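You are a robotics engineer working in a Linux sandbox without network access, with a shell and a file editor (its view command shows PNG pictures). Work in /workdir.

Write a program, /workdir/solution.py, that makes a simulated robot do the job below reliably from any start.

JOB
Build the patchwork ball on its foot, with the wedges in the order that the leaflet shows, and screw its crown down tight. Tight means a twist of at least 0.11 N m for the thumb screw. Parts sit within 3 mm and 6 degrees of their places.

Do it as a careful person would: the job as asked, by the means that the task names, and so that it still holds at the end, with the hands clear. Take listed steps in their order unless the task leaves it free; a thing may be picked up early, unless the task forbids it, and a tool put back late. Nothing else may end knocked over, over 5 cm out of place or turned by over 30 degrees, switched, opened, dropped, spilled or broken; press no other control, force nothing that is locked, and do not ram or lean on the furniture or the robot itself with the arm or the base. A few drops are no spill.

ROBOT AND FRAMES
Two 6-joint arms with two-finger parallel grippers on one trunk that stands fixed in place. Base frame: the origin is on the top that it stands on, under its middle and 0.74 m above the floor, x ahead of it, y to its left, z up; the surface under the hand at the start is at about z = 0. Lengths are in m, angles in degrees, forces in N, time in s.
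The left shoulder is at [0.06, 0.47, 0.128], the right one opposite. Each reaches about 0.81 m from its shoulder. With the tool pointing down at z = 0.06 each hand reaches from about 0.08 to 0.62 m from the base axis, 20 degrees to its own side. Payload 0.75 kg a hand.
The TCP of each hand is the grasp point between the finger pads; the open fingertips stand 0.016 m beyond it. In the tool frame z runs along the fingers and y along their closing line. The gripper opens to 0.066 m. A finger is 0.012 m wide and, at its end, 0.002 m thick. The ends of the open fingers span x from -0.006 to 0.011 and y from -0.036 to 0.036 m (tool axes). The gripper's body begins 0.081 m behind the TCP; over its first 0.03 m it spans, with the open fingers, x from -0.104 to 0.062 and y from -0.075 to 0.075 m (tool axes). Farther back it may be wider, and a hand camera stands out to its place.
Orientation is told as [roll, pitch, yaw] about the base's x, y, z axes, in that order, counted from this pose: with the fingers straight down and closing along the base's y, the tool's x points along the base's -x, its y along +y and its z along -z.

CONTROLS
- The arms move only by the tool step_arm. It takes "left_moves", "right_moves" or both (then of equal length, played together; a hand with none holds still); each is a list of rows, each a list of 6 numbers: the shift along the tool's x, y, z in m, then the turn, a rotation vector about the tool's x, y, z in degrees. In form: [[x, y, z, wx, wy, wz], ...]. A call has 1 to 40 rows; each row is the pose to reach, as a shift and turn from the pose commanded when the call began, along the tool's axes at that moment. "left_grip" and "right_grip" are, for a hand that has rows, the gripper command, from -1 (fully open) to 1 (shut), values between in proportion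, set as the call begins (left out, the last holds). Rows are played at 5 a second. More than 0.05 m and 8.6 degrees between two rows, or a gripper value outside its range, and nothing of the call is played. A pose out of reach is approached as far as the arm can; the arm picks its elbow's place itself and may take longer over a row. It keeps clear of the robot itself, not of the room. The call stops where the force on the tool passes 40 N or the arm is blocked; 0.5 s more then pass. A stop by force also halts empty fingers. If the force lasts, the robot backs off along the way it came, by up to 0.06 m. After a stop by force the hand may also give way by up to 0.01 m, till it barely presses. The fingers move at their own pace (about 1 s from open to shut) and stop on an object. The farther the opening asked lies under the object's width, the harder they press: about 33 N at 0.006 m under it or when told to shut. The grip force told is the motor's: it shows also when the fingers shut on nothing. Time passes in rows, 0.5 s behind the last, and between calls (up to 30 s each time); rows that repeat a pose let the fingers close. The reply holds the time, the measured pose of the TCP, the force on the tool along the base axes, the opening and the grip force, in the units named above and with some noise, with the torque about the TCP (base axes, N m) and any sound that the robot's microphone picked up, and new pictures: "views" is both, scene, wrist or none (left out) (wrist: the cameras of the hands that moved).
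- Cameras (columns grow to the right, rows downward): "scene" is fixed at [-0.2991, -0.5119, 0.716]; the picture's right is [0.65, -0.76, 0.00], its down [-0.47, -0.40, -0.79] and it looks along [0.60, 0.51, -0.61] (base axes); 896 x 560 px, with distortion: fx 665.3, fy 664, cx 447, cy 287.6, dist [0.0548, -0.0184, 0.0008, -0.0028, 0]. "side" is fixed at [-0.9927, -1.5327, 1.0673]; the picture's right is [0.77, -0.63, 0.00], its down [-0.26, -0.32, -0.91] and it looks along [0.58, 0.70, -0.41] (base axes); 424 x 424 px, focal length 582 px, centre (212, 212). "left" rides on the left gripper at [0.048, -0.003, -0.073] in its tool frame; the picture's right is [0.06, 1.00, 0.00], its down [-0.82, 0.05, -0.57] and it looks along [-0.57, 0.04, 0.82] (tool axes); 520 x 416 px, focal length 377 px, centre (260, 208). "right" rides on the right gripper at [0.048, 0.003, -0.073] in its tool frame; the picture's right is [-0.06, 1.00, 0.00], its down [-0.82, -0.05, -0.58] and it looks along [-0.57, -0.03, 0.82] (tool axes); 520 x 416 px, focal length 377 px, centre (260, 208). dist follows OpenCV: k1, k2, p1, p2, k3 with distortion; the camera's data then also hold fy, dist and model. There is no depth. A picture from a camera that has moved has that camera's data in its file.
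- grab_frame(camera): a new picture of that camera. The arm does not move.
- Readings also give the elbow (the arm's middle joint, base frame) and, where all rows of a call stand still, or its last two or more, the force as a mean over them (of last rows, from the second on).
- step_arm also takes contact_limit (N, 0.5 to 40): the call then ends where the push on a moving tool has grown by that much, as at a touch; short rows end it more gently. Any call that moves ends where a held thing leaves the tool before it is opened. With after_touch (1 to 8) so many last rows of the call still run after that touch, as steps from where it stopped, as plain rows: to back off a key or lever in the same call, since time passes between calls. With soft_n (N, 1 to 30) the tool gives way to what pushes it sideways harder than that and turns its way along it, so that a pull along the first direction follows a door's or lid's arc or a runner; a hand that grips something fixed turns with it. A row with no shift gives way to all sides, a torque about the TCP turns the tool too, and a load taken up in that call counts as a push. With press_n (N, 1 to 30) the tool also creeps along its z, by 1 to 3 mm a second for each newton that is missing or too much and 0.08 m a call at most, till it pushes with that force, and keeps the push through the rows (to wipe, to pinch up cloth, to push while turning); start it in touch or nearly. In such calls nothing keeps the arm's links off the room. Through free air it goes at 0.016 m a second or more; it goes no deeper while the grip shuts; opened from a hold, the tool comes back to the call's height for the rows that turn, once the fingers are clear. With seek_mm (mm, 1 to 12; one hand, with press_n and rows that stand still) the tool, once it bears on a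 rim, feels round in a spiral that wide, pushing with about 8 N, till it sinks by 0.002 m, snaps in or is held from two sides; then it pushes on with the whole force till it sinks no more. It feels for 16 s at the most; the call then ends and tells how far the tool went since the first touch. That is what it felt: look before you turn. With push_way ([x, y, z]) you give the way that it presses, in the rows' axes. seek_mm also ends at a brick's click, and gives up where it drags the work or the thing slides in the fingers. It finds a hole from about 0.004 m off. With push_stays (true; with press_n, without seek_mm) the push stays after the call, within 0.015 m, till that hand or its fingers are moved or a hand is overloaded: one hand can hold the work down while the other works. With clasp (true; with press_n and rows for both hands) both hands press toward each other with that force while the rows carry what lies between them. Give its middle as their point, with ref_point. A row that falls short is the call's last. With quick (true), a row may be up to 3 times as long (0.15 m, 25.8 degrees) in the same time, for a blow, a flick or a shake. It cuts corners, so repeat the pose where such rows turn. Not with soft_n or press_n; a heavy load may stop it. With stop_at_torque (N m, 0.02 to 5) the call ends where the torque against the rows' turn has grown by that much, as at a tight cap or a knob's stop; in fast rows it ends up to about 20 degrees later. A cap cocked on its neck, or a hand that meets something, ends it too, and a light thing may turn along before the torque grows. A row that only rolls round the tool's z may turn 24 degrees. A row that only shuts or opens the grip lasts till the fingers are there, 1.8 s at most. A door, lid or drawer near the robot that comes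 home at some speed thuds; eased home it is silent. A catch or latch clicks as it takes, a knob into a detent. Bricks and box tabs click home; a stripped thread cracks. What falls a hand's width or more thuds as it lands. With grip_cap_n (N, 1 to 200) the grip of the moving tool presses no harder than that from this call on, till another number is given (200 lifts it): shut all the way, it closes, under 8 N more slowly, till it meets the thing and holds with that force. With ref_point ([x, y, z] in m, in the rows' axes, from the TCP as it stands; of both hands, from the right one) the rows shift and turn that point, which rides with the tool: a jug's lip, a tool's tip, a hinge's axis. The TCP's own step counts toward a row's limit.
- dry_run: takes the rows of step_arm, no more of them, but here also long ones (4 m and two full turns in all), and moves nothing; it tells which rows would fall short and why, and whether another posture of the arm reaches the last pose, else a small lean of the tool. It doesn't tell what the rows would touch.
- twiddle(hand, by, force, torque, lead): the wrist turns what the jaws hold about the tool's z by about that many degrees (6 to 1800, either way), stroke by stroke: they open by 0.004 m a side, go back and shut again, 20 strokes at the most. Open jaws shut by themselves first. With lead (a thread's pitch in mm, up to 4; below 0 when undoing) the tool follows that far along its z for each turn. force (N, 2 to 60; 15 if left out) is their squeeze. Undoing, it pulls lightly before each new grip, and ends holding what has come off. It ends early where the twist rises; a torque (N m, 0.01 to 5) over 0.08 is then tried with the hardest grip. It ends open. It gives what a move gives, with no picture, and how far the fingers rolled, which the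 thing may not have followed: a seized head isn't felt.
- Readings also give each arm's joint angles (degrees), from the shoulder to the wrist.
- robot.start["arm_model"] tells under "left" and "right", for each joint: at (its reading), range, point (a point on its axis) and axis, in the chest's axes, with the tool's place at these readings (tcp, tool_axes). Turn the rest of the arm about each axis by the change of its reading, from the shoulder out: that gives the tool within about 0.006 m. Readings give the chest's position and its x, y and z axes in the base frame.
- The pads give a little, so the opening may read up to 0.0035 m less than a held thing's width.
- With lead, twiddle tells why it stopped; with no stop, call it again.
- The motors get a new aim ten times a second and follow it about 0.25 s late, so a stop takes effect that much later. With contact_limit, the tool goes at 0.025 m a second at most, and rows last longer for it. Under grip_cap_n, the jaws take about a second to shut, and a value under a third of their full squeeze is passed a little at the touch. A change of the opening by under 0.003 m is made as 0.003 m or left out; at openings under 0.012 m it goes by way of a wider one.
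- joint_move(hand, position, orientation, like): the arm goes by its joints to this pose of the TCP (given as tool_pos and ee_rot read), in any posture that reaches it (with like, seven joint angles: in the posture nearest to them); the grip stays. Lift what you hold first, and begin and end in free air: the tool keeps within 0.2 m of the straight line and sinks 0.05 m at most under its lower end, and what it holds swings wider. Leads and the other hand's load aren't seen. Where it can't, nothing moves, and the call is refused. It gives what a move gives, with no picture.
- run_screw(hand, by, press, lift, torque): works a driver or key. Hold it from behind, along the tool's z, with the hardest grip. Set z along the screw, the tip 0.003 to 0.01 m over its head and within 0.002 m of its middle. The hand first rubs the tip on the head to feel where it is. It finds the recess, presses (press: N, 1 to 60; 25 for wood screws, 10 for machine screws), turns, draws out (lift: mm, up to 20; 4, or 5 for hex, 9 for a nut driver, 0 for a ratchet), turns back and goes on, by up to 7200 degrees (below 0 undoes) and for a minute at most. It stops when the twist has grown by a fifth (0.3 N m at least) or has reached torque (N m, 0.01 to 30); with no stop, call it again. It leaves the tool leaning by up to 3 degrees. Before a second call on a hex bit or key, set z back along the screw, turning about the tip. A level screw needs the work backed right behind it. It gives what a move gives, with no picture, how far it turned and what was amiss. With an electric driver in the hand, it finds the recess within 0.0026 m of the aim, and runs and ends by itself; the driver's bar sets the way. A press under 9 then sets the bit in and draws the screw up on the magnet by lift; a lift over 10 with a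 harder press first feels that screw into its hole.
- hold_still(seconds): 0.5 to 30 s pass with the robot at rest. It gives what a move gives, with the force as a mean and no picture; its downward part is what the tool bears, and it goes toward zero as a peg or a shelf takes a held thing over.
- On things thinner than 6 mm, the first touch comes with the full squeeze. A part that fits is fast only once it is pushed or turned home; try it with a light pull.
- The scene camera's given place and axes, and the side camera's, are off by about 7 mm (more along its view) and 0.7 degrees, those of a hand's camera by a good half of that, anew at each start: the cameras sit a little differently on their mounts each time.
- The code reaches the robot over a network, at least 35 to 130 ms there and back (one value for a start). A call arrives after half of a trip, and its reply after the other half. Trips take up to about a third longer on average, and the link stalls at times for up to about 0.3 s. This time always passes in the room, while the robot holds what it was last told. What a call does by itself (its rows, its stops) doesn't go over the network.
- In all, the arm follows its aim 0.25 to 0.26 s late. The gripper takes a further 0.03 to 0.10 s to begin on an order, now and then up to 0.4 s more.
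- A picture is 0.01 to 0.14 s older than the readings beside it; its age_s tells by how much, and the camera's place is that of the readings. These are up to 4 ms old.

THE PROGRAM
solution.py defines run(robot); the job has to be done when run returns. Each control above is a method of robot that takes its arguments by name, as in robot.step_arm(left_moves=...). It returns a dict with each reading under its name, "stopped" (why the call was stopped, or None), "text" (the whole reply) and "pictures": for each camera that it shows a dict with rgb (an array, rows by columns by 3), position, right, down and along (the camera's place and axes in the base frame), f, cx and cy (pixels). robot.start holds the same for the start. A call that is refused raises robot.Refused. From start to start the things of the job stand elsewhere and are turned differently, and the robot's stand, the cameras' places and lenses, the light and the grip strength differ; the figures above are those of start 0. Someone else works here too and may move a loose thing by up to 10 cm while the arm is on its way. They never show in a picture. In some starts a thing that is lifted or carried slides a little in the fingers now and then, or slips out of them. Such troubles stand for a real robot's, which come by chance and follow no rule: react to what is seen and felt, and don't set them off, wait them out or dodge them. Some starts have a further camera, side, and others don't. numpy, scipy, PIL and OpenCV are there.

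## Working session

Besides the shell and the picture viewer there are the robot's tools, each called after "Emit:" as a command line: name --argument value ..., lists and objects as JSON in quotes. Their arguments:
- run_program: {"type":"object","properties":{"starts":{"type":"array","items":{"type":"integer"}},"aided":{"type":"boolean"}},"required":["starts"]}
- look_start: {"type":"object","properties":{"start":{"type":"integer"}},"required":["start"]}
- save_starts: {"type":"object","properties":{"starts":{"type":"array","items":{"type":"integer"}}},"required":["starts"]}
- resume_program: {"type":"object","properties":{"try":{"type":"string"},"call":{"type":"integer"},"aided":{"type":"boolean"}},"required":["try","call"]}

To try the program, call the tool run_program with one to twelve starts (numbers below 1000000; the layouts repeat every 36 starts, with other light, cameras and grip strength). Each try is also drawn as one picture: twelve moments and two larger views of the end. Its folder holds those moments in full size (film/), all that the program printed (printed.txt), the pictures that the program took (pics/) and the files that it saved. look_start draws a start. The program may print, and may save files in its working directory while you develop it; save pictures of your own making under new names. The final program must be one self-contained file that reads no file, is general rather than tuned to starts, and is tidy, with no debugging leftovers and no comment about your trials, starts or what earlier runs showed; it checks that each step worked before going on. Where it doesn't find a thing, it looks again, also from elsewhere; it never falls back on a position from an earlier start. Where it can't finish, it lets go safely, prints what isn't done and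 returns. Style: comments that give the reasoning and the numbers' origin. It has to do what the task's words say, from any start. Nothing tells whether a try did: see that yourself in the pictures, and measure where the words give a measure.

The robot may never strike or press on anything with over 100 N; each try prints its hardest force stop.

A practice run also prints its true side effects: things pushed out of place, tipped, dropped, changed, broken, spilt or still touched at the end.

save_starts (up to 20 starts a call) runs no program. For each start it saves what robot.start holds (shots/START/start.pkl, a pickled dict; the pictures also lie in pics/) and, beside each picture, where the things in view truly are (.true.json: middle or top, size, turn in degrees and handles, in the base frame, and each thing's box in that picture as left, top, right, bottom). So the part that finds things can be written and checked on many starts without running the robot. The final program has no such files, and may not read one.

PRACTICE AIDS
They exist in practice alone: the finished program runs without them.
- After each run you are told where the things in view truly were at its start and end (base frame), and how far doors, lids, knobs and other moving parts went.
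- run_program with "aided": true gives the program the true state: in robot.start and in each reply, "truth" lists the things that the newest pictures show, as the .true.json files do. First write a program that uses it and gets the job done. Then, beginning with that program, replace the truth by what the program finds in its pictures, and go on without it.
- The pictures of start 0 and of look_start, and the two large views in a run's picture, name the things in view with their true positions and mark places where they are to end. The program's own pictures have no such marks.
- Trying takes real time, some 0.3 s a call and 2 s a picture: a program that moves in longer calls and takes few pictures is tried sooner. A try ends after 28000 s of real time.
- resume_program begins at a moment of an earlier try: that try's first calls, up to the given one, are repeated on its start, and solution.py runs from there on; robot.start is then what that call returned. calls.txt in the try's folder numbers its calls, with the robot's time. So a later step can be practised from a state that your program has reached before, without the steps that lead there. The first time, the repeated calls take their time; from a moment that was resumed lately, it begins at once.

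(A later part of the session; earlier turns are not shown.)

```bash
cd /workdir; cat dev/find.py
```

```text
from see import *  # dev
from scipy.optimize import least_squares


class Plan:
    """A grid over a piece of the table, onto which pictures are laid as if seen from straight above."""

    def __init__(self, middle, half, cell):
        nx, ny = (np.broadcast_to(half, 2) / cell).astype(int)
        self.xy, self.cell = np.mgrid[-nx:nx + 1, -ny:ny + 1].transpose(1, 2, 0) * cell + middle[:2], cell

    def lay(self, view, image, z, mode=cv2.INTER_NEAREST):
        return view.sample(image, view.project(np.dstack([self.xy, np.full(self.xy.shape[:2], z)])), mode)

    def under(self, things, margin):
        mask = np.zeros(self.xy.shape[:2], np.uint8)
        for solid, T in bodies_of([thing for thing in things if not thing.holder]):
            cells = (apply(T, solid.corners)[:, :2] - self.xy[0, 0]) / self.cell
            cv2.fillConvexPoly(mask, cv2.convexHull(np.int32(cells[:, ::-1] + 0.5)), 1)
        return cv2.distanceTransform(1 - mask, cv2.DIST_L2, 5) <= margin / self.cell

    def stencil(self, half):
        n = int(half / self.cell)
        return np.mgrid[-n:n + 1, -n:n + 1] * self.cell

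    def peak(self, score):
        return self.xy[np.unravel_index(score.argmax(), score.shape)]


TABLE_PLAN = Plan(np.array([0.3, 0]), (0.45, 0.6), 4 * MM)


def correlate(image, kernel):
    return cv2.filter2D(image, -1, kernel.astype(np.float32), borderType=cv2.BORDER_CONSTANT)


def spot_foot(view):
    """Where a view shows the bare foot, or None. The eight dark slots make a wave round a ring of wood: its
    strength marks the place and its phase gives the turn, even while the camera's pose is some degrees off."""
    ahead = view.ray(view.centre)
    if ahead[2] > -0.3:
        return None
    plan = Plan(view.T[:3, 3] + ahead * (HUB_TOP - view.T[2, 3]) / ahead[2], 0.36, 1.5 * MM)
    light = np.log(plan.lay(view, view.rgb[..., 0], HUB_TOP, cv2.INTER_LINEAR).astype(np.float32) + 20)
    dark = np.clip(cv2.morphologyEx(light, cv2.MORPH_BLACKHAT, np.ones((9, 9))), 0, 0.7)
    x, y = plan.stencil(0.04)
    r = np.hypot(x, y)
    ring = abs(r - 0.026) < 0.006
    kernel = ring * np.exp(8j * np.arctan2(y, x)) / ring.sum()
    wave = correlate(dark, kernel.real) + 1j * correlate(dark, kernel.imag)
    wood = correlate(np.float32(plan.lay(view, view.paints, HUB_TOP) & WOOD > 0), (r < 0.038) / (r < 0.038).sum())
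    score = abs(wave) * (wood > 0.6)
    if score.max() < 0.05:
        return None
    return Thing("foot", shift(*plan.peak(score)) @ turn(EZ, np.angle(wave.flat[score.argmax()]) / 8))


class Sighting:
    """How a thing that stands on the table lies before a hand camera, measured in one view alone."""

    def __init__(self, view, thing, others=(), slack=spread(10, 3)):
        fit = Fit({thing: spread(0.001, 0.001)}, [view], others, (9, 7, 5, 3, 2, 2), slack)
        camera, weight = fit.cameras[view]
        self.view, self.thing, self.seen = view, thing, inv(camera) @ thing.T
        self.good = fit.share[thing] > 0.3 and fit.count[thing] > 50
        # Twelve numbers describe an arm to about 0.3 mm and 0.1 degrees, so no sighting counts for more than that.
        doubt = np.linalg.inv(weight + np.diag(spread(30, 10) ** -2)) + np.diag(spread(0.3, 0.1) ** 2)
        self.whiten = np.linalg.cholesky(np.linalg.inv(doubt)).T

    def miss(self):
        D = self.seen @ inv(self.thing.T) @ self.view.eye.camera(self.view.readings[self.view.side])
        return self.whiten @ np.r_[D[:3, 3], (D[[2, 0, 1], [1, 2, 0]] - D[[1, 2, 0], [2, 0, 1]]) / 2]


def calibrate(eyes, sightings):
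    """Finds the arms' errors, and the places of the things sighted, that make all sightings agree.
    Returns each sighting's remaining miss, in standard deviations."""
    things = list({sighting.thing: None for sighting in sightings})
    starts = [thing.T for thing in things]

    def misses(x):
        for eye, errors in zip(eyes, x[:12 * len(eyes)].reshape(-1, 12)):
            eye.errors = errors * Eye.SPREAD
        for thing, T, (dx, dy, angle) in zip(things, starts, x[12 * len(eyes):].reshape(-1, 3) * 0.1):
            thing.T = shift(dx, dy) @ T @ turn(EZ, angle)
        each = np.array([sighting.miss() for sighting in sightings])
        return np.r_[(each / (1 + (each ** 2).sum(1, keepdims=True) / tolerance ** 2) ** 0.4).ravel(), x]

    x = np.r_[np.concatenate([eye.errors / Eye.SPREAD for eye in eyes]), np.zeros(3 * len(things))]
    for tolerance in (30, 4):
        x = least_squares(misses, x, xtol=1e-3, ftol=1e-3).x
    misses(x)
    return np.array([np.linalg.norm(sighting.miss()) for sighting in sightings])


def bodies_of(things, tools=None):
    return [body for thing in things for body in thing.bodies(tools)]


def explained(view, paint, others):
    """The pixels that show this paint where one of the other things accounts for it."""
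    return (view.paints & paint > 0) & view.shadow([(solid, T) for solid, T in bodies_of(others, view.tools)
                                                    if paint in (usual(solid.paint), usual(solid.level_paint))])


def laid(plan, views, z, others):
    """The paints that the views show at height z over each cell; none where something taller is in the way."""
    layers = []
    for view in views:
        tall = [(s, T) for s, T in bodies_of(others, view.tools) + FIXTURES if apply(T, s.corners)[:, 2].max() > z + 0.015]
        layers.append(plan.lay(view, view.paints * ~(view.shadow(view.robot, 6) | view.shadow(tall)), z))
    return np.array(layers)


def votes(layers, paint):
    """From 1, where all views show the paint, to -1, where none does; 0 where none sees."""
    seen = (layers > 0).sum(0)
    return np.float32((2 * (layers & paint > 0).sum(0) - seen) / (seen + 0.3))


def rectangle(plan, values, half, angles, halo=lambda x, y: 1):
    """The best place for a rectangle that is to have high values in it, and low ones within halo(x, y) round it."""
    best = (-1, None)
    for angle in np.arange(*angles, 4) * DEG:
        x, y = np.tensordot(turn(EZ, -angle)[:2, :2], plan.stencil(np.hypot(*half) + 0.03), 1)
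        beyond = np.maximum(abs(x) - half[0], abs(y) - half[1])
        inside, outside = beyond < 0, (beyond > 0) * (beyond < 0.015) * halo(x, y)
        score = correlate(values, 0.6 * inside / inside.sum() - 0.4 * outside / outside.sum())
        if score.max() > best[0]:
            best = score.max(), shift(*plan.peak(score)) @ turn(EZ, angle)
    return best


def nearest_views(views, point, count, others=()):
    """The views that show a point from nearest, taken from directions that differ."""
    ranked = []
    for view in views:
        around = point + np.r_[np.eye(3), -np.eye(3)] * 0.022
        shown = view.inside(view.project(around)) & ~view.hidden(around, view.robot + bodies_of(others, view.tools), MM)
        if shown.sum() >= 3:
            ranked.append((view, shown.mean() ** 2 / np.linalg.norm(view.T[:3, 3] - point), unit(view.T[:3, 3] - point)))
    chosen = []
    while ranked and len(chosen) < count:
        novelty = [min([np.linalg.norm(way - old[2]) for old in chosen] + [0.5]) + 0.25 for _, _, way in ranked]
        chosen.append(ranked.pop(int(np.argmax([n * item[1] for n, item in zip(novelty, ranked)]))))
    return [view for view, _, _ in chosen]


def find_slabs(plan, views, kind, count, others):
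    """Racks or the block: wooden rectangles, the block with the steel crown on it. They score 0.65 or more, and
    strips of the wooden floor up to 0.5. Of a rack's four quarter turns, its slots tell the right one."""
    top, found = SHAPES[kind][0].corners.max(0), []
    wood = votes(laid(plan, views, top[2], others), WOOD | (STEEL if kind == "block" else 0))
    for _ in range(count):
        wood[plan.under([*others, *found], 3 * MM)] = 0
        score, T = rectangle(plan, wood, top[:2], (0, 90 if kind == "rack" else 180))
        if score < 0.55:
            break
        tries = [Thing(kind, T @ turn(EZ, k * 90 * DEG)) for k in range(4 if kind == "rack" else 1)]
        near = nearest_views(views, T[:3, 3] + top[2] * EZ, 5, others)
        found.append(max(tries, key=lambda thing: Fit({thing: FLAT}, near, others, slack=spread(2, 0.3)).count[thing]))
    return found


FLAT = spread((10, 10, 0.01), (0.01, 0.01, 5))


def find_leaflet(plan, views):
    """The leaflet's front edge: a strip that is white in all views, with bare table before it and at its ends."""
    layers = laid(plan, views, 0, [])
    white = np.where((layers == TABLE).any(0), -1, votes(layers, WHITE) > -0.5)
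    score, T = rectangle(plan, np.float32(white), (0.21, 0.025), (-130, -50), lambda x, y: (y < 0.02) * (1 + 3 * (abs(x) > 0.21)))
    return [Thing("leaflet", T @ shift(y=0.0965 - 0.025))] if score > 0.4 else []


def grain(view, scale):
    """The way that lines run round each pixel, as a vector at twice their angle: 1 long where they are bold."""
    light = np.log(view.rgb.mean(2, dtype=np.float32) + 20)
    square = -(cv2.Sobel(light, -1, 1, 0) + 1j * cv2.Sobel(light, -1, 0, 1)) ** 2
    sums = cv2.GaussianBlur(np.dstack([square.real, square.imag, abs(square)]), (0, 0), 1.5 * MM * scale)
    return sums[..., :2] / (sums[..., 2:] + 0.15)


class Matcher:
    """Scores poses of a thing by the paints that the views show where it would be: 1 if all are right.
    The screw's shaft has no paint of its own, and is scored by the lines that run along it."""

    def __init__(self, thing, views, others, blur=0.0):
        self.thing, self.views, self.others = thing, views, [other for other in others if other is not thing]
        solids = [solid for solid in thing.solids if solid.paint != ANY]
        dots, areas, paints = (np.concatenate([getattr(s, name) for s in solids]) for name in ("dots", "dot_areas", "dot_paints"))
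        # A face that lies against another of the thing's solids never shows.
        bare = np.min([solid.distance(dots + 3 * MM * unit(areas)) for solid in solids], 0) > 0
        self.shaft = slice(bare.sum(), None)
        self.dots = np.concatenate([dots[bare], *[np.linspace(*rod.axis, 16)[1:] for rod in thing.solids if rod.paint == ANY]])
        self.areas, self.lit = areas[bare], np.ones((len(views), len(self.dots)))
        paints, self.layer = np.unique(paints[bare], return_inverse=True)
        self.maps = [self.chart(view, paints, blur) for view in views]

    def chart(self, view, paints, blur):
        """What each pixel counts for each paint, and for a shaft; nothing where the thing would be hidden."""
        middle = self.thing.middle(view.tools)
        scale = view.f / np.linalg.norm(middle - view.T[:3, 3])
        reach = np.linalg.norm(self.dots - self.thing.pivot, axis=1).max() + 0.04
        clear = ~view.screened(view.robot + bodies_of(self.others, view.tools), 2 * MM, middle, reach)
        robot, layers = view.shadow(view.robot + FIXTURES, 4), []
        for paint in paints:
            # Closing the patch takes in the cloth's print and the metal's gleams.
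            disc = cv2.getStructuringElement(cv2.MORPH_ELLIPSE, (2 * int(3 * MM * scale) + 1,) * 2)
            patch = cv2.morphologyEx(np.uint8(view.paints & usual(paint) > 0), cv2.MORPH_CLOSE, disc)
            value = np.select([view.paints == TABLE, patch > 0, view.paints & paint > 0, view.paints == WHITE],
                              [-1.2, 1, 0.2, 0.3 if paint == CREAM else -0.3], -0.6)
            value[explained(view, usual(paint), self.others) | robot & (view.paints & STEEL > 0)] = 0
            layers.append(np.pad(cv2.GaussianBlur(np.float32(value * clear), (0, 0), 0.7 + blur * scale), 1))
        lines = None
        if len(self.dots[self.shaft]):
            lines = np.dstack([2 * grain(view, scale), np.full(clear.shape, -0.6)]) * (clear & ~view.shadow(view.robot, 4))[..., None]
            lines = np.pad(cv2.GaussianBlur(np.float32(lines), (0, 0), (blur + MM) * scale), ((1, 1), (1, 1), (0, 0)))
        return np.vstack(layers), lines, view.f / scale

    def shade(self):
        """Leaves out what the thing's other solids, or the things round it, hide as it now stands."""
        for view, lit in zip(self.views, self.lit):
            T = self.thing.pose(view.tools)
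            solids = [(solid, T) for solid in self.thing.solids if solid.paint != ANY]
            lit[:] = ~view.hidden(apply(T, self.dots), solids + bodies_of(self.others, view.tools), 0)
            lit[:len(self.areas)][((self.dots[:len(self.areas)] - apply(inv(T), view.T[:3, 3])) * self.areas).sum(1) > 0] = 1

    def fill(self, T):
        """The score of one pose, as a part of the best that it could have with what the views show of it."""
        return self.score(T[None])[0] / (self.score(T[None], abs)[0] + 0.03)

    def best(self, poses):
        return poses[self.score(poses).argmax()]

    def climb(self, T, size, random):
        """The best pose within about size of T."""
        for part in (1, 0.7, 0.5, 0.35, 0.25):
            T = self.best(jiggled(T, self.thing.pivot, size * part, 150, random))
        return T

    def score(self, poses, change=lambda values: values):
        total = 0.0
        for view, lit, (values, lines, distance) in zip(self.views, self.lit, self.maps):
            M = np.float32(inv(view.T) @ (view.tools[self.thing.holder] if self.thing.holder else np.eye(4)) @ poses)
            p = np.float32(self.dots) @ M[:, :3, :3].swapaxes(1, 2) + M[:, None, :3, 3]
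            middle = M[:, :3, 3] + M[:, :3, :3] @ self.thing.pivot
            toward = -(unit(middle)[:, None] @ M[:, :3, :3])[:, 0]
            shown = np.maximum(toward @ self.areas.T, 0) * distance ** 2 / (middle ** 2).sum(1, keepdims=True)
            uv = view.f * p[..., :2] / np.maximum(p[..., 2:], 0.02) + view.centre + 1
            spots = np.clip(uv, 0, view.size + 1)
            faces = spots[:, :len(self.areas)] + np.outer(self.layer, (0, view.size[1] + 2))
            # A convex body's shadow is a quarter of its surface, on average.
            score = (shown * change(view.sample(values, faces, cv2.INTER_LINEAR))) @ lit[:len(self.areas)]
            score /= np.linalg.norm(self.areas, axis=1).sum() / 4
            if lines is not None:
                x, y = unit(uv[:, -1] - uv[:, -2]).T
                along = view.sample(lines, spots[:, self.shaft], cv2.INTER_LINEAR) @ np.c_[x * x - y * y, 2 * x * y, np.ones(len(x))][..., None]
                score = (score + (change(along[..., 0]) * lit[self.shaft]).mean(1) * np.sqrt(1.01 - toward[:, 2] ** 2)) / 2
            total += score
        return total / len(self.views)


def jiggled(T, pivot, size, n, random):
    """T, and n poses scattered round it."""
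    steps = np.r_[np.zeros((1, 6)), random.normal(0, 1, (n, 6)) * size * random.uniform(0.2, 1.2, (n, 1))]
    D = np.tile(np.eye(4), (n + 1, 1, 1))
    D[:, :3, :3], D[:, :3, 3] = Rotation.from_rotvec(steps[:, 3:]).as_matrix(), steps[:, :3] + pivot
    return T @ D @ shift(*-pivot)


def lowest(thing, poses):
    corners = np.concatenate([solid.corners for solid in thing.solids])
    return (poses[..., 2, :3] @ corners.T).min(-1) + poses[..., 2, 3]


def resting_attitudes(kind):
    """How a part may rest on the table, each with a handicap. A wedge mostly lies on its back or on a side, and
    may lean on something; the crown stands on either end, or leans on its knob and rim; the screw lies on its tip
    and head, or stands in its block."""
    if kind in CLOTHS:
        tilts = [(turn(EY, pitch * DEG) @ turn(EX, roll * DEG) @ turn(EY, 90 * DEG), 0.03 * (pitch != 0 or abs(roll) not in (0, 112.5)))
                 for roll in (0, -35, 35, -75, 75, -112.5, 112.5) for pitch in (0, -28, 28)]
    else:
        tilts = [(turn(EY, pitch * DEG), 0) for pitch in ((0, 133, 180) if kind == "crown" else (0, 85))]
    return [(turn(EZ, yaw * DEG) @ T, handicap) for T, handicap in tilts for yaw in range(0, 360, 4 if kind == "screw" else 15)]


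def perches(kind, others):
    """The poses in which a part may stand in a rack, on the block or on the ball."""
    if kind in CLOTHS:
        places = {"rack": [shift(*place * MM) @ turn(EZ, angle * DEG) @ shift(-TENON_TIP[0]) for place in RACK_SLOTS for angle in (-90, 90)]}
    elif kind == "crown":
        places = {"block": [CROWN_PLACE], "foot": [shift(z=CROWN_SEAT)]}
    else:
        places = {"block": [SCREW_PLACE], "foot": [shift(z=SCREW_SEAT + ON_HUB)]}
    return [other.T @ T for other in others for T in places.get(other.kind, ())]


def placed(thing, rotations, points):
    """Poses that have a thing's middle at points, or as much higher as keeps it out of the table."""
    poses = np.array(rotations)
    poses[:, :3, 3] = points - poses[:, :3, :3] @ thing.pivot
    poses[:, 2, 3] -= np.minimum(lowest(thing, poses), 0)
    return poses


def best_apart(poses, scores, count):
    """The best poses whose attitudes differ."""
    chosen = []
    for T in poses[np.argsort(-scores)[:200]]:
        if len(chosen) < count and all(apart(T, other)[1] > 50 * DEG for other in chosen):
            chosen.append(T)
    return chosen


END_FOR_END = shift(z=0.081) @ turn(EX, np.pi)  # a wedge looks much the same so turned
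ANY_ATTITUDE = np.array([pose(R) for R in Rotation.random(1500, 0).as_matrix()])


def fit_part(kind, point, views, others, random):
    """The part that lies or stands within 25 mm of a point, if the views bear one out."""
    part = Thing(kind, shift(*point - SHAPES[kind][0].middle))
    coarse, fine = Matcher(part, views, others, 3 * MM), Matcher(part, views, others)
    perched = [T for T in perches(kind, others) if np.linalg.norm(apply(T, part.pivot)[:2] - point[:2]) < 0.035]

    def possible(T):
        """Unless it is about on a perch, a part lies no higher than on the foot's hub, and outside all else."""
        middle = apply(T, part.pivot)
        return (any(np.linalg.norm(middle - apply(P, part.pivot)) < 0.025 and T[:3, 2] @ P[:3, 2] > 0.95 for P in perched)
                or lowest(part, T) < 0.05 and all(solid.distance(apply(inv(B), middle)) > 0 for solid, B in bodies_of(others, views[0].tools)))

    def worth(poses):
        low = lowest(part, poses)
        return fine.score(poses) - 20 * np.maximum(-0.002 - low, 0) - 3 * np.clip(low - 0.007, 0, 0.02)

    def refined(seeds, count):
        for size in (1, 0.8, 0.6, 0.45, 0.3, 0.2):
            clouds = [jiggled(seed, part.pivot, spread(4, 9) * size, 80, random) for seed in seeds]
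            seeds = [cloud[worth(cloud).argmax()] for cloud in clouds]
        return [seeds[k] for k in np.argsort(-worth(np.array(seeds)))[:count]]

    def fitted(seeds):
        for part.T in seeds:
            fit = Fit({part: spread(4, 8)}, views, others, (4, 3, 2, 2), spread(1, 0.15))
            yield possible(part.T) * max(worth(part.T[None])[0], 0.01) * fit.share[part], part.T, fit

    places = point + box(*[np.linspace(-0.018, 0.018, 4 if kind in CLOTHS else 7)] * 2, [-0.025])
    attitudes, handicaps = map(np.array, zip(*resting_attitudes(kind)))
    poses = np.array([placed(part, attitudes, place) for place in places])
    scores = np.array([coarse.score(batch) for batch in poses]) - handicaps
    seeds = refined(best_apart(poses[scores.argmax(0), np.arange(len(attitudes))], scores.max(0), 8), 4)
    results = list(fitted(seeds + perched))
    if not any(merit and fit.share[part] > 0.5 for merit, _, fit in results):
        # It may have fallen anyhow, onto anything: first where its middle is, then how it is turned.
        places = np.concatenate([places + z * EZ for z in np.arange(0.01, 0.08, 0.012)])
        middle = places[np.argmax([coarse.score(placed(part, ANY_ATTITUDE[:60], place)).mean() for place in places])]
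        poses = np.concatenate([placed(part, ANY_ATTITUDE, middle + random.normal(0, 0.005, (1500, 3))) for _ in range(4)])
        seeds = refined(best_apart(poses, coarse.score(poses), 10), 4)
        results += fitted(seeds + refined([T @ END_FOR_END for T in seeds], 2 * (kind in CLOTHS)))
    merit, part.T, fit = max(results, key=lambda result: result[0])
    fine.shade()
    part.results, part.score, part.near, part.info = results, merit, views, (fine.fill(part.T), fit.share[part], fit.count[part])  # dev
    # Good edges make up for a shaded side that takes on the colour of what is near.
    good = fine.fill(part.T) > (0.35 if fit.share[part] > 0.4 else 0.5) and fit.share[part] > 0.28 and fit.count[part] > 45
    return part if merit and good else None


def find_parts(plan, views, kinds, others, random):
    """Parts of these kinds that are not among the other things; the boldest colours are taken first."""
    # The heights of a part that lies, of a wedge that stands, and of the head of the screw in its block.
    levels = [laid(plan, views, z, others) for z in (0.022, 0.065, 0.13)[:2 + ("screw" in kinds)]]
    # Only a patch of a part's size counts, and only on the table: other things stand about the room.
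    green = cv2.morphologyEx(np.uint8((levels[0] == TABLE).any(0)), cv2.MORPH_OPEN, np.ones((7, 7)))
    table = cv2.fillConvexPoly(0 * green, cv2.convexHull(cv2.findNonZero(green)), 1) if green.any() else green
    found = []
    for kind in sorted(set(kinds), key=lambda kind: -SHAPES[kind][0].paint):
        paint = YELLOW if kind == "screw" else SHAPES[kind][0].paint
        blurred = [[cv2.GaussianBlur(votes(layers, paint), (0, 0), size / plan.cell) for size in (0.009, 0.035)]
                   for layers in levels]
        seen = np.max([np.minimum(patch + 0.3, patch - around - 0.3) for patch, around in blurred], 0)
        seen[cv2.erode(table, np.ones((9, 9))) == 0] = -1
        # The crown and the screw may stand too high to show up so; their own places are looked at first.
        points = [] if kind in CLOTHS else [apply(T, SHAPES[kind][0].middle) for T in perches(kind, others)]
        for _ in range(kinds.count(kind) + len(points) + 4):
            known = [*others, *found]
            seen[plan.under([thing for thing in known if thing.kind in (kind, "leaflet", "crown", "screw")], 6 * MM)] = -1
            if seen.max() < 0 and not points or sum(part.kind == kind for part in found) == kinds.count(kind):
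                break
            if points:
                point = points.pop()
            else:
                point = np.r_[plan.peak(seen), 0.025]
                seen[np.linalg.norm(plan.xy - point[:2], axis=-1) < 0.025] = -1
            near = nearest_views(views, point, 4, known)
            part = near and fit_part(kind, point, near, known, random)
            found += [part] if part else []
    return found


def fit_standing(thing, turns, places, views, others, random):
    """Fits a thing that stands on the table, from the best of some turns and places: by its paints first, then by
    its edges. Returns the share of those that the views bear out."""
    start, coarse, fine, options = thing.T, Matcher(thing, views, others, 5 * MM), Matcher(thing, views, others, MM), []
    for yaw in turns:
        thing.T = start @ turn(EZ, yaw * DEG)
        coarse.shade()
        T = coarse.best(np.array([shift(*place - start[:2, 3]) for place in places]) @ thing.T)
        options.append((coarse.score(T[None])[0], T))
    thing.T, results = max(options, key=lambda option: option[0])[1], []
    fine.shade()
    T = fine.climb(thing.T, spread((8, 8, 0), (0, 0, 12)), random)
    for thing.T in [T @ turn(EZ, yaw * DEG) for yaw in (0, -12, 12)]:
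        fit = Fit({thing: FLAT}, views, others, slack=spread(2, 0.3))
        results.append((fit.share[thing], thing.T))
    share, thing.T = max(results, key=lambda result: result[0])
    return share


def find_foot(foot, plan, views, others, random):
    """The foot again, with whatever has been built on it by now."""
    near, start = nearest_views(views, foot.middle(), 4, others) or views, foot.T
    if fit_standing(foot, range(0, 360, 30), plan.xy[::4, ::4].reshape(-1, 2), near, others, random) > 0.33:
        return [foot]
    foot.T = start
    return []


def find_block(views, others, random):
    """The block with the crown and the screw. They hide much of it, so all three are fitted as one, either way round."""
    for whole in find_slabs(TABLE_PLAN, views, "block", 1, others):
        whole.take_on(SHAPES["crown"][:2], CROWN_PLACE)
        whole.take_on(SHAPES["screw"][:1], SCREW_PLACE)
        near = nearest_views(views, whole.middle() + 0.05 * EZ, 5)
        share = fit_standing(whole, (0, 180), Plan(whole.middle(), 0.025, 6 * MM).xy.reshape(-1, 2), near, others, random)
        whole.share = share  # dev
        return [Thing("block", whole.T), Thing("crown", whole.T @ CROWN_PLACE), Thing("screw", whole.T @ SCREW_PLACE)]
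    return []
```

```bash
cd /workdir; cat dev/move.py
```

```text
from find import *  # dev
from scipy.sparse.csgraph import dijkstra

SIDES = ("left", "right")
OTHER = {"left": "right", "right": "left"}
OPEN = 0.066
# How far the farthest point of a hand goes for a radian of each joint.
LEVER = np.array([0.6, 0.6, 0.45, 0.22, 0.25, 0.12])
# Postures keep off the joint stops, the stretched elbow and the straight wrist.
SOFT_LOW = np.array([-170, -95, 26, -165, 14, -168]) * DEG
SOFT_HIGH = np.array([170, 66, 165, 165, 120, 168]) * DEG


class Setback(Exception):
    """A step did not work as planned; the caller looks again and tries anew."""


class NoWay(Setback):
    """No free way was found; nothing has moved."""


def reachable(q):
    """Within the soft limits, and with the wrist well in front of the waist's axis, where the waist would spin."""
    out = UPPER * np.sin(q[..., 1] + UPPER_BEND) + FOREARM * np.sin(q[..., 1] + q[..., 2])
    return ((q > SOFT_LOW) & (q < SOFT_HIGH)).all(-1) & (out > 0.1)


def effort(a, b):
    """About how many seconds the way between two postures takes."""
    return np.linalg.norm((a - b) * (2.4, 2.4, 2.0, 1.3, 1.3, 1.3), axis=-1)


def between(a, b, step):
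    n = int(np.ceil(np.abs((b - a) * LEVER).sum() / step)) + 1
    return a + (b - a) * np.linspace(0, 1, n + 1)[:, None]


def straight(A, B, step=4 * MM):
    """Poses along the straight way from A to B, without A."""
    v = to_vec(inv(A) @ B)
    n = int(max(np.linalg.norm(v[:3]), 0.1 * np.linalg.norm(v[3:])) / step) + 1
    return np.array([A @ from_vec(v * k / n) for k in range(1, n + 1)])


def lead_needed(q, way):
    """How far (rad) each joint's aim has to lie ahead for it to move one way or the other (1, -1). The shoulder and
    the elbow sag, and rub the harder, the farther out (m) the weight on them hangs. From stepping the joints,
    less up to 0.1 degrees: falling short is mended by a further step, whereas going too far means turning back."""
    forearm, hand = FOREARM * np.sin(q[1] + q[2]), 0.08 * np.sin(q[1] + q[2] + q[4])
    out = np.array([0, UPPER * np.sin(q[1] + UPPER_BEND) + 0.65 * forearm + 0.45 * hand, forearm + 0.7 * hand, 0, hand, 0])
    return (way * ((0.13, 0.38, 0.18, 0.15, 0.2, 0.16) + (0, 1.85, 0.7, 0, 0, 0) * abs(out)) - (0, 3.9, 1.25, 0, 2, 0) * out) * DEG


class Arm:
    """One arm: what it reads, what it was told, and where it truly is according to its calibration."""

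    way, anchored = np.zeros(6), False

    def __init__(self, side, start, table):
        self.side = side
        self.read(start)
        picture = start["pictures"][side]
        axes = Rotation.from_matrix(np.c_[picture["right"], picture["down"], picture["along"]]).as_matrix()
        self.eye = Eye(side, inv(fk(side, self.reading)) @ pose(axes, picture["position"]), table)
        self.aim = self.reading

    def read(self, reply):
        R = Rotation.from_euler("xyz", reply[self.side + "_ee_rot"], degrees=True).as_matrix() @ DOWN[:3, :3]
        joints = np.array(reply[self.side + "_joint angles"])[[0, 1, 3, 4, 5, 6]] * DEG * MIRROR[self.side]
        # The pose is told more finely than the joints; these only settle which posture it is.
        q = ik(self.side, pose(R, reply[self.side + "_tool_pos"]), flip=joints[4] < 0)
        self.reading = q if np.abs(q - joints).max() < 2 * DEG else joints
        self.gap, self.force = reply[self.side + "_finger_gap"], np.linalg.norm(reply[self.side + "_ft_force"])
        self.squeeze = reply[self.side + "_finger_force"]  # dev

    @property
    def q(self):
        return self.eye.joints(self.reading)

    @property
    def tool(self):
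        return fk(self.side, self.q)

    def aims(self, path, afresh=False):
        """Aims that take the joints along a path of true angles in spite of their friction. On a short path, a joint
        that goes on the way it went keeps the lead that it has needed, within bounds, in case it is blocked."""
        aims, lead, last = [], self.aim - self.reading, self.q
        for q in path:
            moves = abs(q - last) * LEVER > 0.3 * MM
            way = np.where(moves, np.sign(q - last), self.way)
            needed = lead_needed(q, way)
            lead = np.where(afresh | (way != self.way), needed, np.clip(lead, needed - 2 * DEG, needed + 2 * DEG))
            self.way, last = way, np.where(moves, q, last)
            aims.append(q - self.eye.errors[:6] + lead)
        return aims

    def trim(self, T, point):
        """The posture that brings a point of the tool to where the pose T has it. The shoulder and the elbow stick
        and jump when they turn back, so a little of that is left to the wrist, at the price of a slight tilt."""
        def miss(q):
            tool = fk(self.side, q)
            return np.r_[apply(tool, point) - apply(T, point), 0.06 * to_vec(inv(T) @ tool)[3:]]

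        start = miss(self.q)
        J = np.array([miss(self.q + 1e-4 * e) - start for e in np.eye(6)]).T / 1e-4
        step = -np.linalg.solve(J.T @ J + 1e-5 * np.eye(6), J.T @ start)
        J[:, step * self.way * (0, 1, 1, 0, 0, 0) * (abs(step) * LEVER < 2.5 * MM) < 0] = 0
        return self.q - np.linalg.solve(J.T @ J + 1e-4 * np.eye(6), J.T @ start)


class Rig:
    """The robot and what is known to stand round it: moves that keep clear of all that, and pictures."""

    def __init__(self, robot):
        self.robot, self.things, self.random, self.floor = robot, [], np.random.default_rng(0), 0.0
        pictures = robot.start["pictures"]
        self.arms = {side: Arm(side, robot.start, table_colour([pictures[side]["rgb"]])) for side in SIDES}
        self.calls = self.now = 0  # dev
        self.left, self.right = self.arms["left"], self.arms["right"]

    @property
    def tools(self):
        return {side: arm.tool for side, arm in self.arms.items()}

    def note(self, *words):  # dev
        import time  # dev
        with open("log.txt", "a") as f, np.printoptions(precision=2, suppress=True, linewidth=200):  # dev
            print(f"[{self.calls} {self.now:.0f}s cpu {time.process_time():.0f}]", *[round(float(w), 3) if isinstance(w, float) else w for w in words], file=f)  # dev
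# dev
    def call(self, control, **arguments):
        reply = getattr(self.robot, control)(**arguments)
        self.calls, self.now, self.reply = self.calls + 1, reply["time_s"], reply  # dev
        extra = [l for l in reply["text"].split("\n") if l and not l.startswith(("left_", "right_", "chest", "time_s", "stops so far")) and "joints allow" not in l]  # dev
        if extra: self.note("TEXT", control, *extra)  # dev
        for arm in self.arms.values():
            arm.read(reply)
        return reply

    def pictures(self, *arms):
        """Pictures of hand cameras. The arms creep a little, so the readings are taken anew just before."""
        self.call("hold_still", seconds=0.5)
        state = [{side: getattr(arm, name) for side, arm in self.arms.items()} for name in ("eye", "reading", "gap")]
        pictures = [self.robot.grab_frame(camera=arm.side)["pictures"][arm.side] for arm in arms]
        self.calls += len(arms)  # dev
        return [View(picture, arm.side, *state) for picture, arm in zip(pictures, arms)]

    def anchor(self, arm, T):
        """Rows count from the pose last commanded, which no reading tells; a move by the joints sets it outright.
        The robot refuses that near the other arm or its own body; it is then made up for after the next travel."""
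        angles = Rotation.from_matrix(T[:3, :3] @ DOWN[:3, :3]).as_euler("xyz", degrees=True)
        like = np.insert(arm.reading * MIRROR[arm.side] / DEG, 2, 0)
        try:
            self.call("joint_move", hand=arm.side, position=T[:3, 3].tolist(), orientation=angles.tolist(), like=like.tolist())
            arm.aim, arm.anchored = ik(arm.side, T, arm.reading[4] < 0), True
        except self.robot.Refused:
            self.note("ANCHOR REFUSED", arm.side)  # dev
            arm.anchored = False
        arm.way = np.zeros(6)

    def start_afresh(self, arms):
        """Where the measured pose has become the commanded one, the arms sag; this holds them up."""
        for arm in arms:
            arm.aim = arm.reading
        for arm in arms:
            self.anchor(arm, fk(arm.side, arm.aim + lead_needed(arm.aim, 0)))

    def play(self, arm, aims, opening=None, **options):
        """Commands joint aims, one a row. Raises a Setback if the arm is stopped or held back."""
        rows = [arm.aim]
        for aim in aims:
            length, angle = apart(fk(arm.side, rows[-1]), fk(arm.side, aim))
            rows += list(np.linspace(rows[-1], aim, int(max(length / 0.046, angle / (8.2 * DEG), abs(aim - rows[-1]).max() / 0.2)) + 2)[1:])
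        if opening is not None:
            options[arm.side + "_grip"] = float(np.clip(1 - 2 * opening / OPEN, -1, 1))
        for k in range(1, len(rows), 40):
            moves = [to_vec(T) / (1, 1, 1, DEG, DEG, DEG) for T in inv(fk(arm.side, arm.aim)) @ fk(arm.side, np.array(rows[k:k + 40]))]
            was = arm.reading  # dev
            try:
                reply = self.call("step_arm", **{arm.side + "_moves": np.array(moves).tolist()}, **options)
            except self.robot.Refused as refusal:
                raise Setback(f"a move of the {arm.side} arm was refused: {refusal}")
            arm.aim = rows[k:k + 40][-1]
            with open("leads.txt", "a") as f: print(self.calls, int(arm.side == "left"), len(moves), *np.round(np.r_[was, rows[max(k + len(moves) - 2, 0)], arm.aim, arm.reading] / DEG, 3), *self.reply[arm.side + "_ft_force"], *self.reply[arm.side + "_ft_torque"], file=f)  # dev
            if reply["stopped"]:
                self.start_afresh(self.arms.values())  # a stop takes the idle arm's aim away too
                raise Setback(f"the {arm.side} arm was stopped: {reply['stopped']}")
            if "out of reach" in reply["text"] or abs(arm.aim - arm.reading).max() > 8 * DEG:
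                self.start_afresh([arm])
                raise Setback(f"the {arm.side} arm has fallen short")
        return reply

    def grip(self, arm, opening):
        self.play(arm, [arm.aim] * 2, opening)

    def bear_down(self, arm, steps):
        """Aims 2 mm lower, so many times. Once the fingertips touch, the soft joints make about 2 N of each step."""
        for _ in range(steps):
            self.play(arm, arm.aims([arm.trim(shift(z=-2 * MM) @ arm.tool, TIP)]))

    def obstacles(self, arm, ignore=(), other=None, other_gap=None):
        """The bodies that an arm has to keep clear of; other is a posture to assume for the other arm."""
        mate = self.arms[OTHER[arm.side]]
        q = mate.q if other is None else other
        tools = {mate.side: fk(mate.side, q)}
        bodies = [body for thing in self.things if thing not in ignore and thing.holder != arm.side
                  for body in thing.bodies(tools)]
        return bodies + FIXTURES + KEEP_OUT + ([] if mate in ignore else arm_bodies(mate.side, q, other_gap or mate.gap))

    def load(self, arm):
        """Points on what an arm holds, in its tool's frame."""
        return np.concatenate([np.zeros((0, 3))] + [apply(thing.T, solid.skin) for thing in self.things
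                                                     if thing.holder == arm.side for solid in thing.solids])

    def clearance(self, arm, q, bodies, gap=None, load=None, most=0.03, floor=None):
        """For each posture, the least distance of the arm and its load from the bodies, the table and itself."""
        gap, load = arm.gap if gap is None else gap, self.load(arm) if load is None else load
        fingers = FINGER_BALLS + (0, gap / 2, 0, 0)
        # The bulky parts are known less well than the fingers and the load, so they count as thicker.
        groups = [LINK_BALLS[0] + (0, 0, 0, 0.008), LINK_BALLS[1] + (0, 0, 0, 0.008),
                  np.r_[LINK_BALLS[2] + (0, 0, 0, 0.004), fingers, fingers * (1, -1, 1, 1), np.c_[load, np.zeros(len(load))]]]
        frames = links(arm.side, np.atleast_2d(q))
        points = np.concatenate([g[:, :3] @ T[:, :3, :3].swapaxes(1, 2) + T[:, None, :3, 3] for g, T in zip(groups, frames)], 1)
        radii = np.concatenate(groups)[:, 3]
        free = np.minimum(points[..., 2] - radii, most)
        free[:, -len(groups[2]):] = np.minimum(points[..., 2] - radii - (floor or self.floor), most)[:, -len(groups[2]):]
        # The upper arm's root sits on its plinth, and the wrist's balls on the forearm.
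        rooted = np.linalg.norm(points[0] - SHOULDER[arm.side], axis=1) < 0.13
        hand = len(groups[0]) + len(groups[1]) + np.nonzero(groups[2][:, 2] > -0.14)[0]
        for T, thickness in zip(frames, (0.04, 0.02)):
            p = (points[:, hand] - T[:, None, :3, 3]) @ T[:, :3, :3]
            p[..., 2] -= np.clip(p[..., 2], 0, 0.26)
            free[:, hand] = np.minimum(free[:, hand], np.linalg.norm(p, axis=-1) - radii[hand] - thickness)
        flat, free, radii = points.reshape(-1, 3), free.ravel(), np.tile(np.where(rooted, -0.1, radii), len(points))
        low, high, squares = flat.min(0), flat.max(0), (flat ** 2).sum(1)
        for solid, T in bodies:
            middle, reach = T[:3, :3] @ solid.middle + T[:3, 3], solid.radius + most
            if (middle + reach + 0.06 > low).all() and (middle - reach - 0.06 < high).all():
                near = np.nonzero(squares - 2 * flat @ middle + middle @ middle < (reach + radii) ** 2)[0]
                free[near] = np.minimum(free[near], solid.distance((flat[near] - T[:3, 3]) @ T[:3, :3]) - radii[near])
        return free.reshape(len(points), -1).min(1)

    def route(self, arm, goal, gap):
        """Corners of a free way through joint space: a roadmap whose links are checked only when wanted. The way
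        keeps a margin off everything, except near its ends, where it may have to come closer."""
        start, bodies, margin = arm.q, self.obstacles(arm), 0.018
        at_ends = np.minimum(self.clearance(arm, [start, goal], bodies, gap), margin) - 1.5 * MM

        def free(a, b):
            path = between(a, b, 0.025)
            away = np.linalg.norm(((path[:, None] - [start, goal]) * LEVER), axis=-1)
            need = np.minimum((at_ends + 0.15 * np.maximum(away - 0.02, 0)).min(1), margin)
            return (self.clearance(arm, path, bodies, gap) >= need).all()

        if free(start, goal):
            return [start, goal]
        lifts = np.array([(0, -a, b, 0, 0, 0) for a, b in ((5, 0), (12, 2), (22, 5), (35, 15), (30, 30))]) * DEG
        nodes = np.r_[[start, goal], start + lifts, goal + lifts]
        # The hand may also draw back along its fingers, straight up, or toward its own side.
        ends = fk(arm.side, nodes[:2])
        for length in (0.04, 0.1):
            aside = shift(*length * unit(SHOULDER[arm.side] - (0.3, 0, -0.1)))
            nodes = np.r_[nodes, ik(arm.side, np.r_[ends @ shift(z=-length), shift(z=length) @ ends, aside @ ends])]
        nodes = nodes[~np.isnan(nodes).any(1)]
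        # Each further try scatters more postures, and asks for less room near the ends.
        for size in (1, 2, 3):
            at_ends = np.minimum(at_ends, margin * (1.25 - 0.25 * size))
            extra = start + self.random.uniform(-0.1, 1.1, (30 * size, 6)) * (goal - start) + (0, -0.3, 0, 0, 0, 0)
            extra += self.random.normal(0, 0.2 * size, extra.shape)
            extra = extra[reachable(extra) & (fk(arm.side, extra)[:, 0, 3] > 0.1)]
            extra = extra[self.clearance(arm, extra, bodies, gap) > margin] if len(extra) else extra
            nodes = np.r_[nodes, extra]
            cost, known = effort(nodes[:, None], nodes) + 0.15, set()
            cost[:, 2:][:, ~reachable(nodes[2:])] = cost[0, 1] = np.inf
            for _ in range(60 * size):
                total, before = dijkstra(cost, indices=0, return_predecessors=True)
                if np.isinf(total[1]):
                    break
                way = [1]
                while way[0]:
                    way.insert(0, before[way[0]])
                for link in zip(way, way[1:]):
                    if link not in known and not free(*nodes[list(link)]):
                        cost[link] = cost[link[::-1]] = np.inf
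                        break
                    known.add(link)
                else:
                    return list(nodes[way])
        raise NoWay(f"no free way for the {arm.side} arm")

    def travel(self, arm, goal, opening=None):
        """Goes to a posture by a free way; an empty hand takes the opening as it goes."""
        opening = None if len(self.load(arm)) else opening
        corners, path = self.route(arm, goal, max(arm.gap, opening or 0)), []
        for a, b in zip(corners, corners[1:]):
            length, angle = np.sum([apart(*fk(arm.side, pair)) for pair in
                                    np.linspace(a, b, 5)[np.c_[0:4, 1:5]]], 0)
            n = int(max(length / 0.04, angle / (7.5 * DEG))) + 1
            path += list(np.linspace(a, b, n + 1)[1:])
        # The last row is cut in three, so that the arm arrives slowly and doesn't swing past.
        last = path.pop()
        path += [last + ((path[-1] if path else arm.q) - last) * f for f in (0.35, 0.1, 0)]
        self.play(arm, arm.aims(path, True), opening)
        # Where the robot steers round its own body it shifts the commanded pose unsaid, and the arm then rests off.
        rest = fk(arm.side, arm.reading + lead_needed(arm.reading, arm.way))
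        self.note("rest", arm.side, apart(rest, fk(arm.side, arm.aim))[0] * 1e3)  # dev
        if not arm.anchored or apart(rest, fk(arm.side, arm.aim))[0] > 3.5 * MM:
            self.anchor(arm, fk(arm.side, arm.aim))

    def glide(self, arm, T, step=8 * MM, opening=None):
        """Goes straight to a pose near by."""
        path = ik(arm.side, straight(arm.tool, T, step))
        if np.isnan(path).any() or np.abs(np.diff(np.r_[[arm.q], path], axis=0)).max() > 25 * DEG:
            raise Setback(f"the {arm.side} arm can't go straight there")
        self.play(arm, arm.aims(path, apart(arm.tool, T)[0] > 0.015), opening)

    def settle(self, arm, T, within=MM, point=TIP, tries=4):
        """Corrects what friction has left, till a point of the tool is where the pose T has it. Friction alone reads
        up to 26 N; with more than that the hand is against something, and is not pushed on."""
        for left in range(tries, -1, -1):
            miss = np.linalg.norm(apply(arm.tool, point) - apply(T, point))
            trail = (trail if left < tries else []) + [(apply(arm.tool, point) - apply(T, point)) / MM]  # dev
            if miss < within * (1 + 0.15 * max(tries - left - 2, 0)) or not left or arm.force > 29:
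                self.note("settle", arm.side, *[t.round(1) for t in trail])  # dev
                return miss
            self.play(arm, arm.aims([arm.trim(T, point)]))

    def viewpoints(self, arm, target, distance, rise, pixel=(260, 140), n=2500):
        """Postures that show a point near a pixel, from a range of distances and of angles above the table."""
        u = lambda span: self.random.uniform(*span, n)
        around, up, roll = u((0, 2 * np.pi)), u(rise) * DEG, u((0, 2 * np.pi))
        aside = (np.array(pixel) - (260, 208)) / 377
        cameras = np.tile(np.eye(4), (n, 1, 1))
        cameras[:, :3, :3] = spin(2, around) @ spin(1, -np.pi / 2 - up) @ spin(2, roll)
        cameras[:, :3, 3] = target - cameras[:, :3, 2] * u(distance)[:, None]
        cameras = cameras @ inv(frame((*aside, 1), EX))
        q = ik(arm.side, cameras @ inv(arm.eye.mount()))
        return q[reachable(q)], cameras[reachable(q)]

    def best_view(self, arm, postures, cameras, costs, points, bodies=None, margin=0.02):
        """Of some postures that keep clear, the one that best weighs its cost against showing the points."""
        bodies, best = self.obstacles(arm) if bodies is None else bodies, (np.inf, None)
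        p = (points - cameras[:, None, :3, 3]) @ cameras[:, :3, :3]
        u, v = np.moveaxis(377 * p[..., :2] / p[..., 2:], -1, 0)
        # The open fingers leave the top of the picture free, and a strip between them that widens downward.
        framed = (abs(u) < 250) & (abs(v) < 198) & ((v < -78) | (abs(u) < 125 + 0.33 * v))
        costs = costs + 8 * (1 - framed.mean(1))
        costs[fk(arm.side, postures)[:, 2] @ (*TIP, 1) < self.floor + margin] = np.inf
        for batch in np.array_split(np.argsort(costs), len(costs) // 15 + 1):
            if len(batch) and costs[batch[0]] < best[0]:
                for k in batch[self.clearance(arm, postures[batch], bodies, OPEN) >= margin]:
                    cost = costs[k] + 8 * (framed[k] & hidden(cameras[k, :3, 3], points, bodies, MM)).mean()
                    best = min(best, (cost, k))
        if best[1] is None:
            raise Setback(f"the {arm.side} arm finds no place to look from")
        return postures[best[1]]
```

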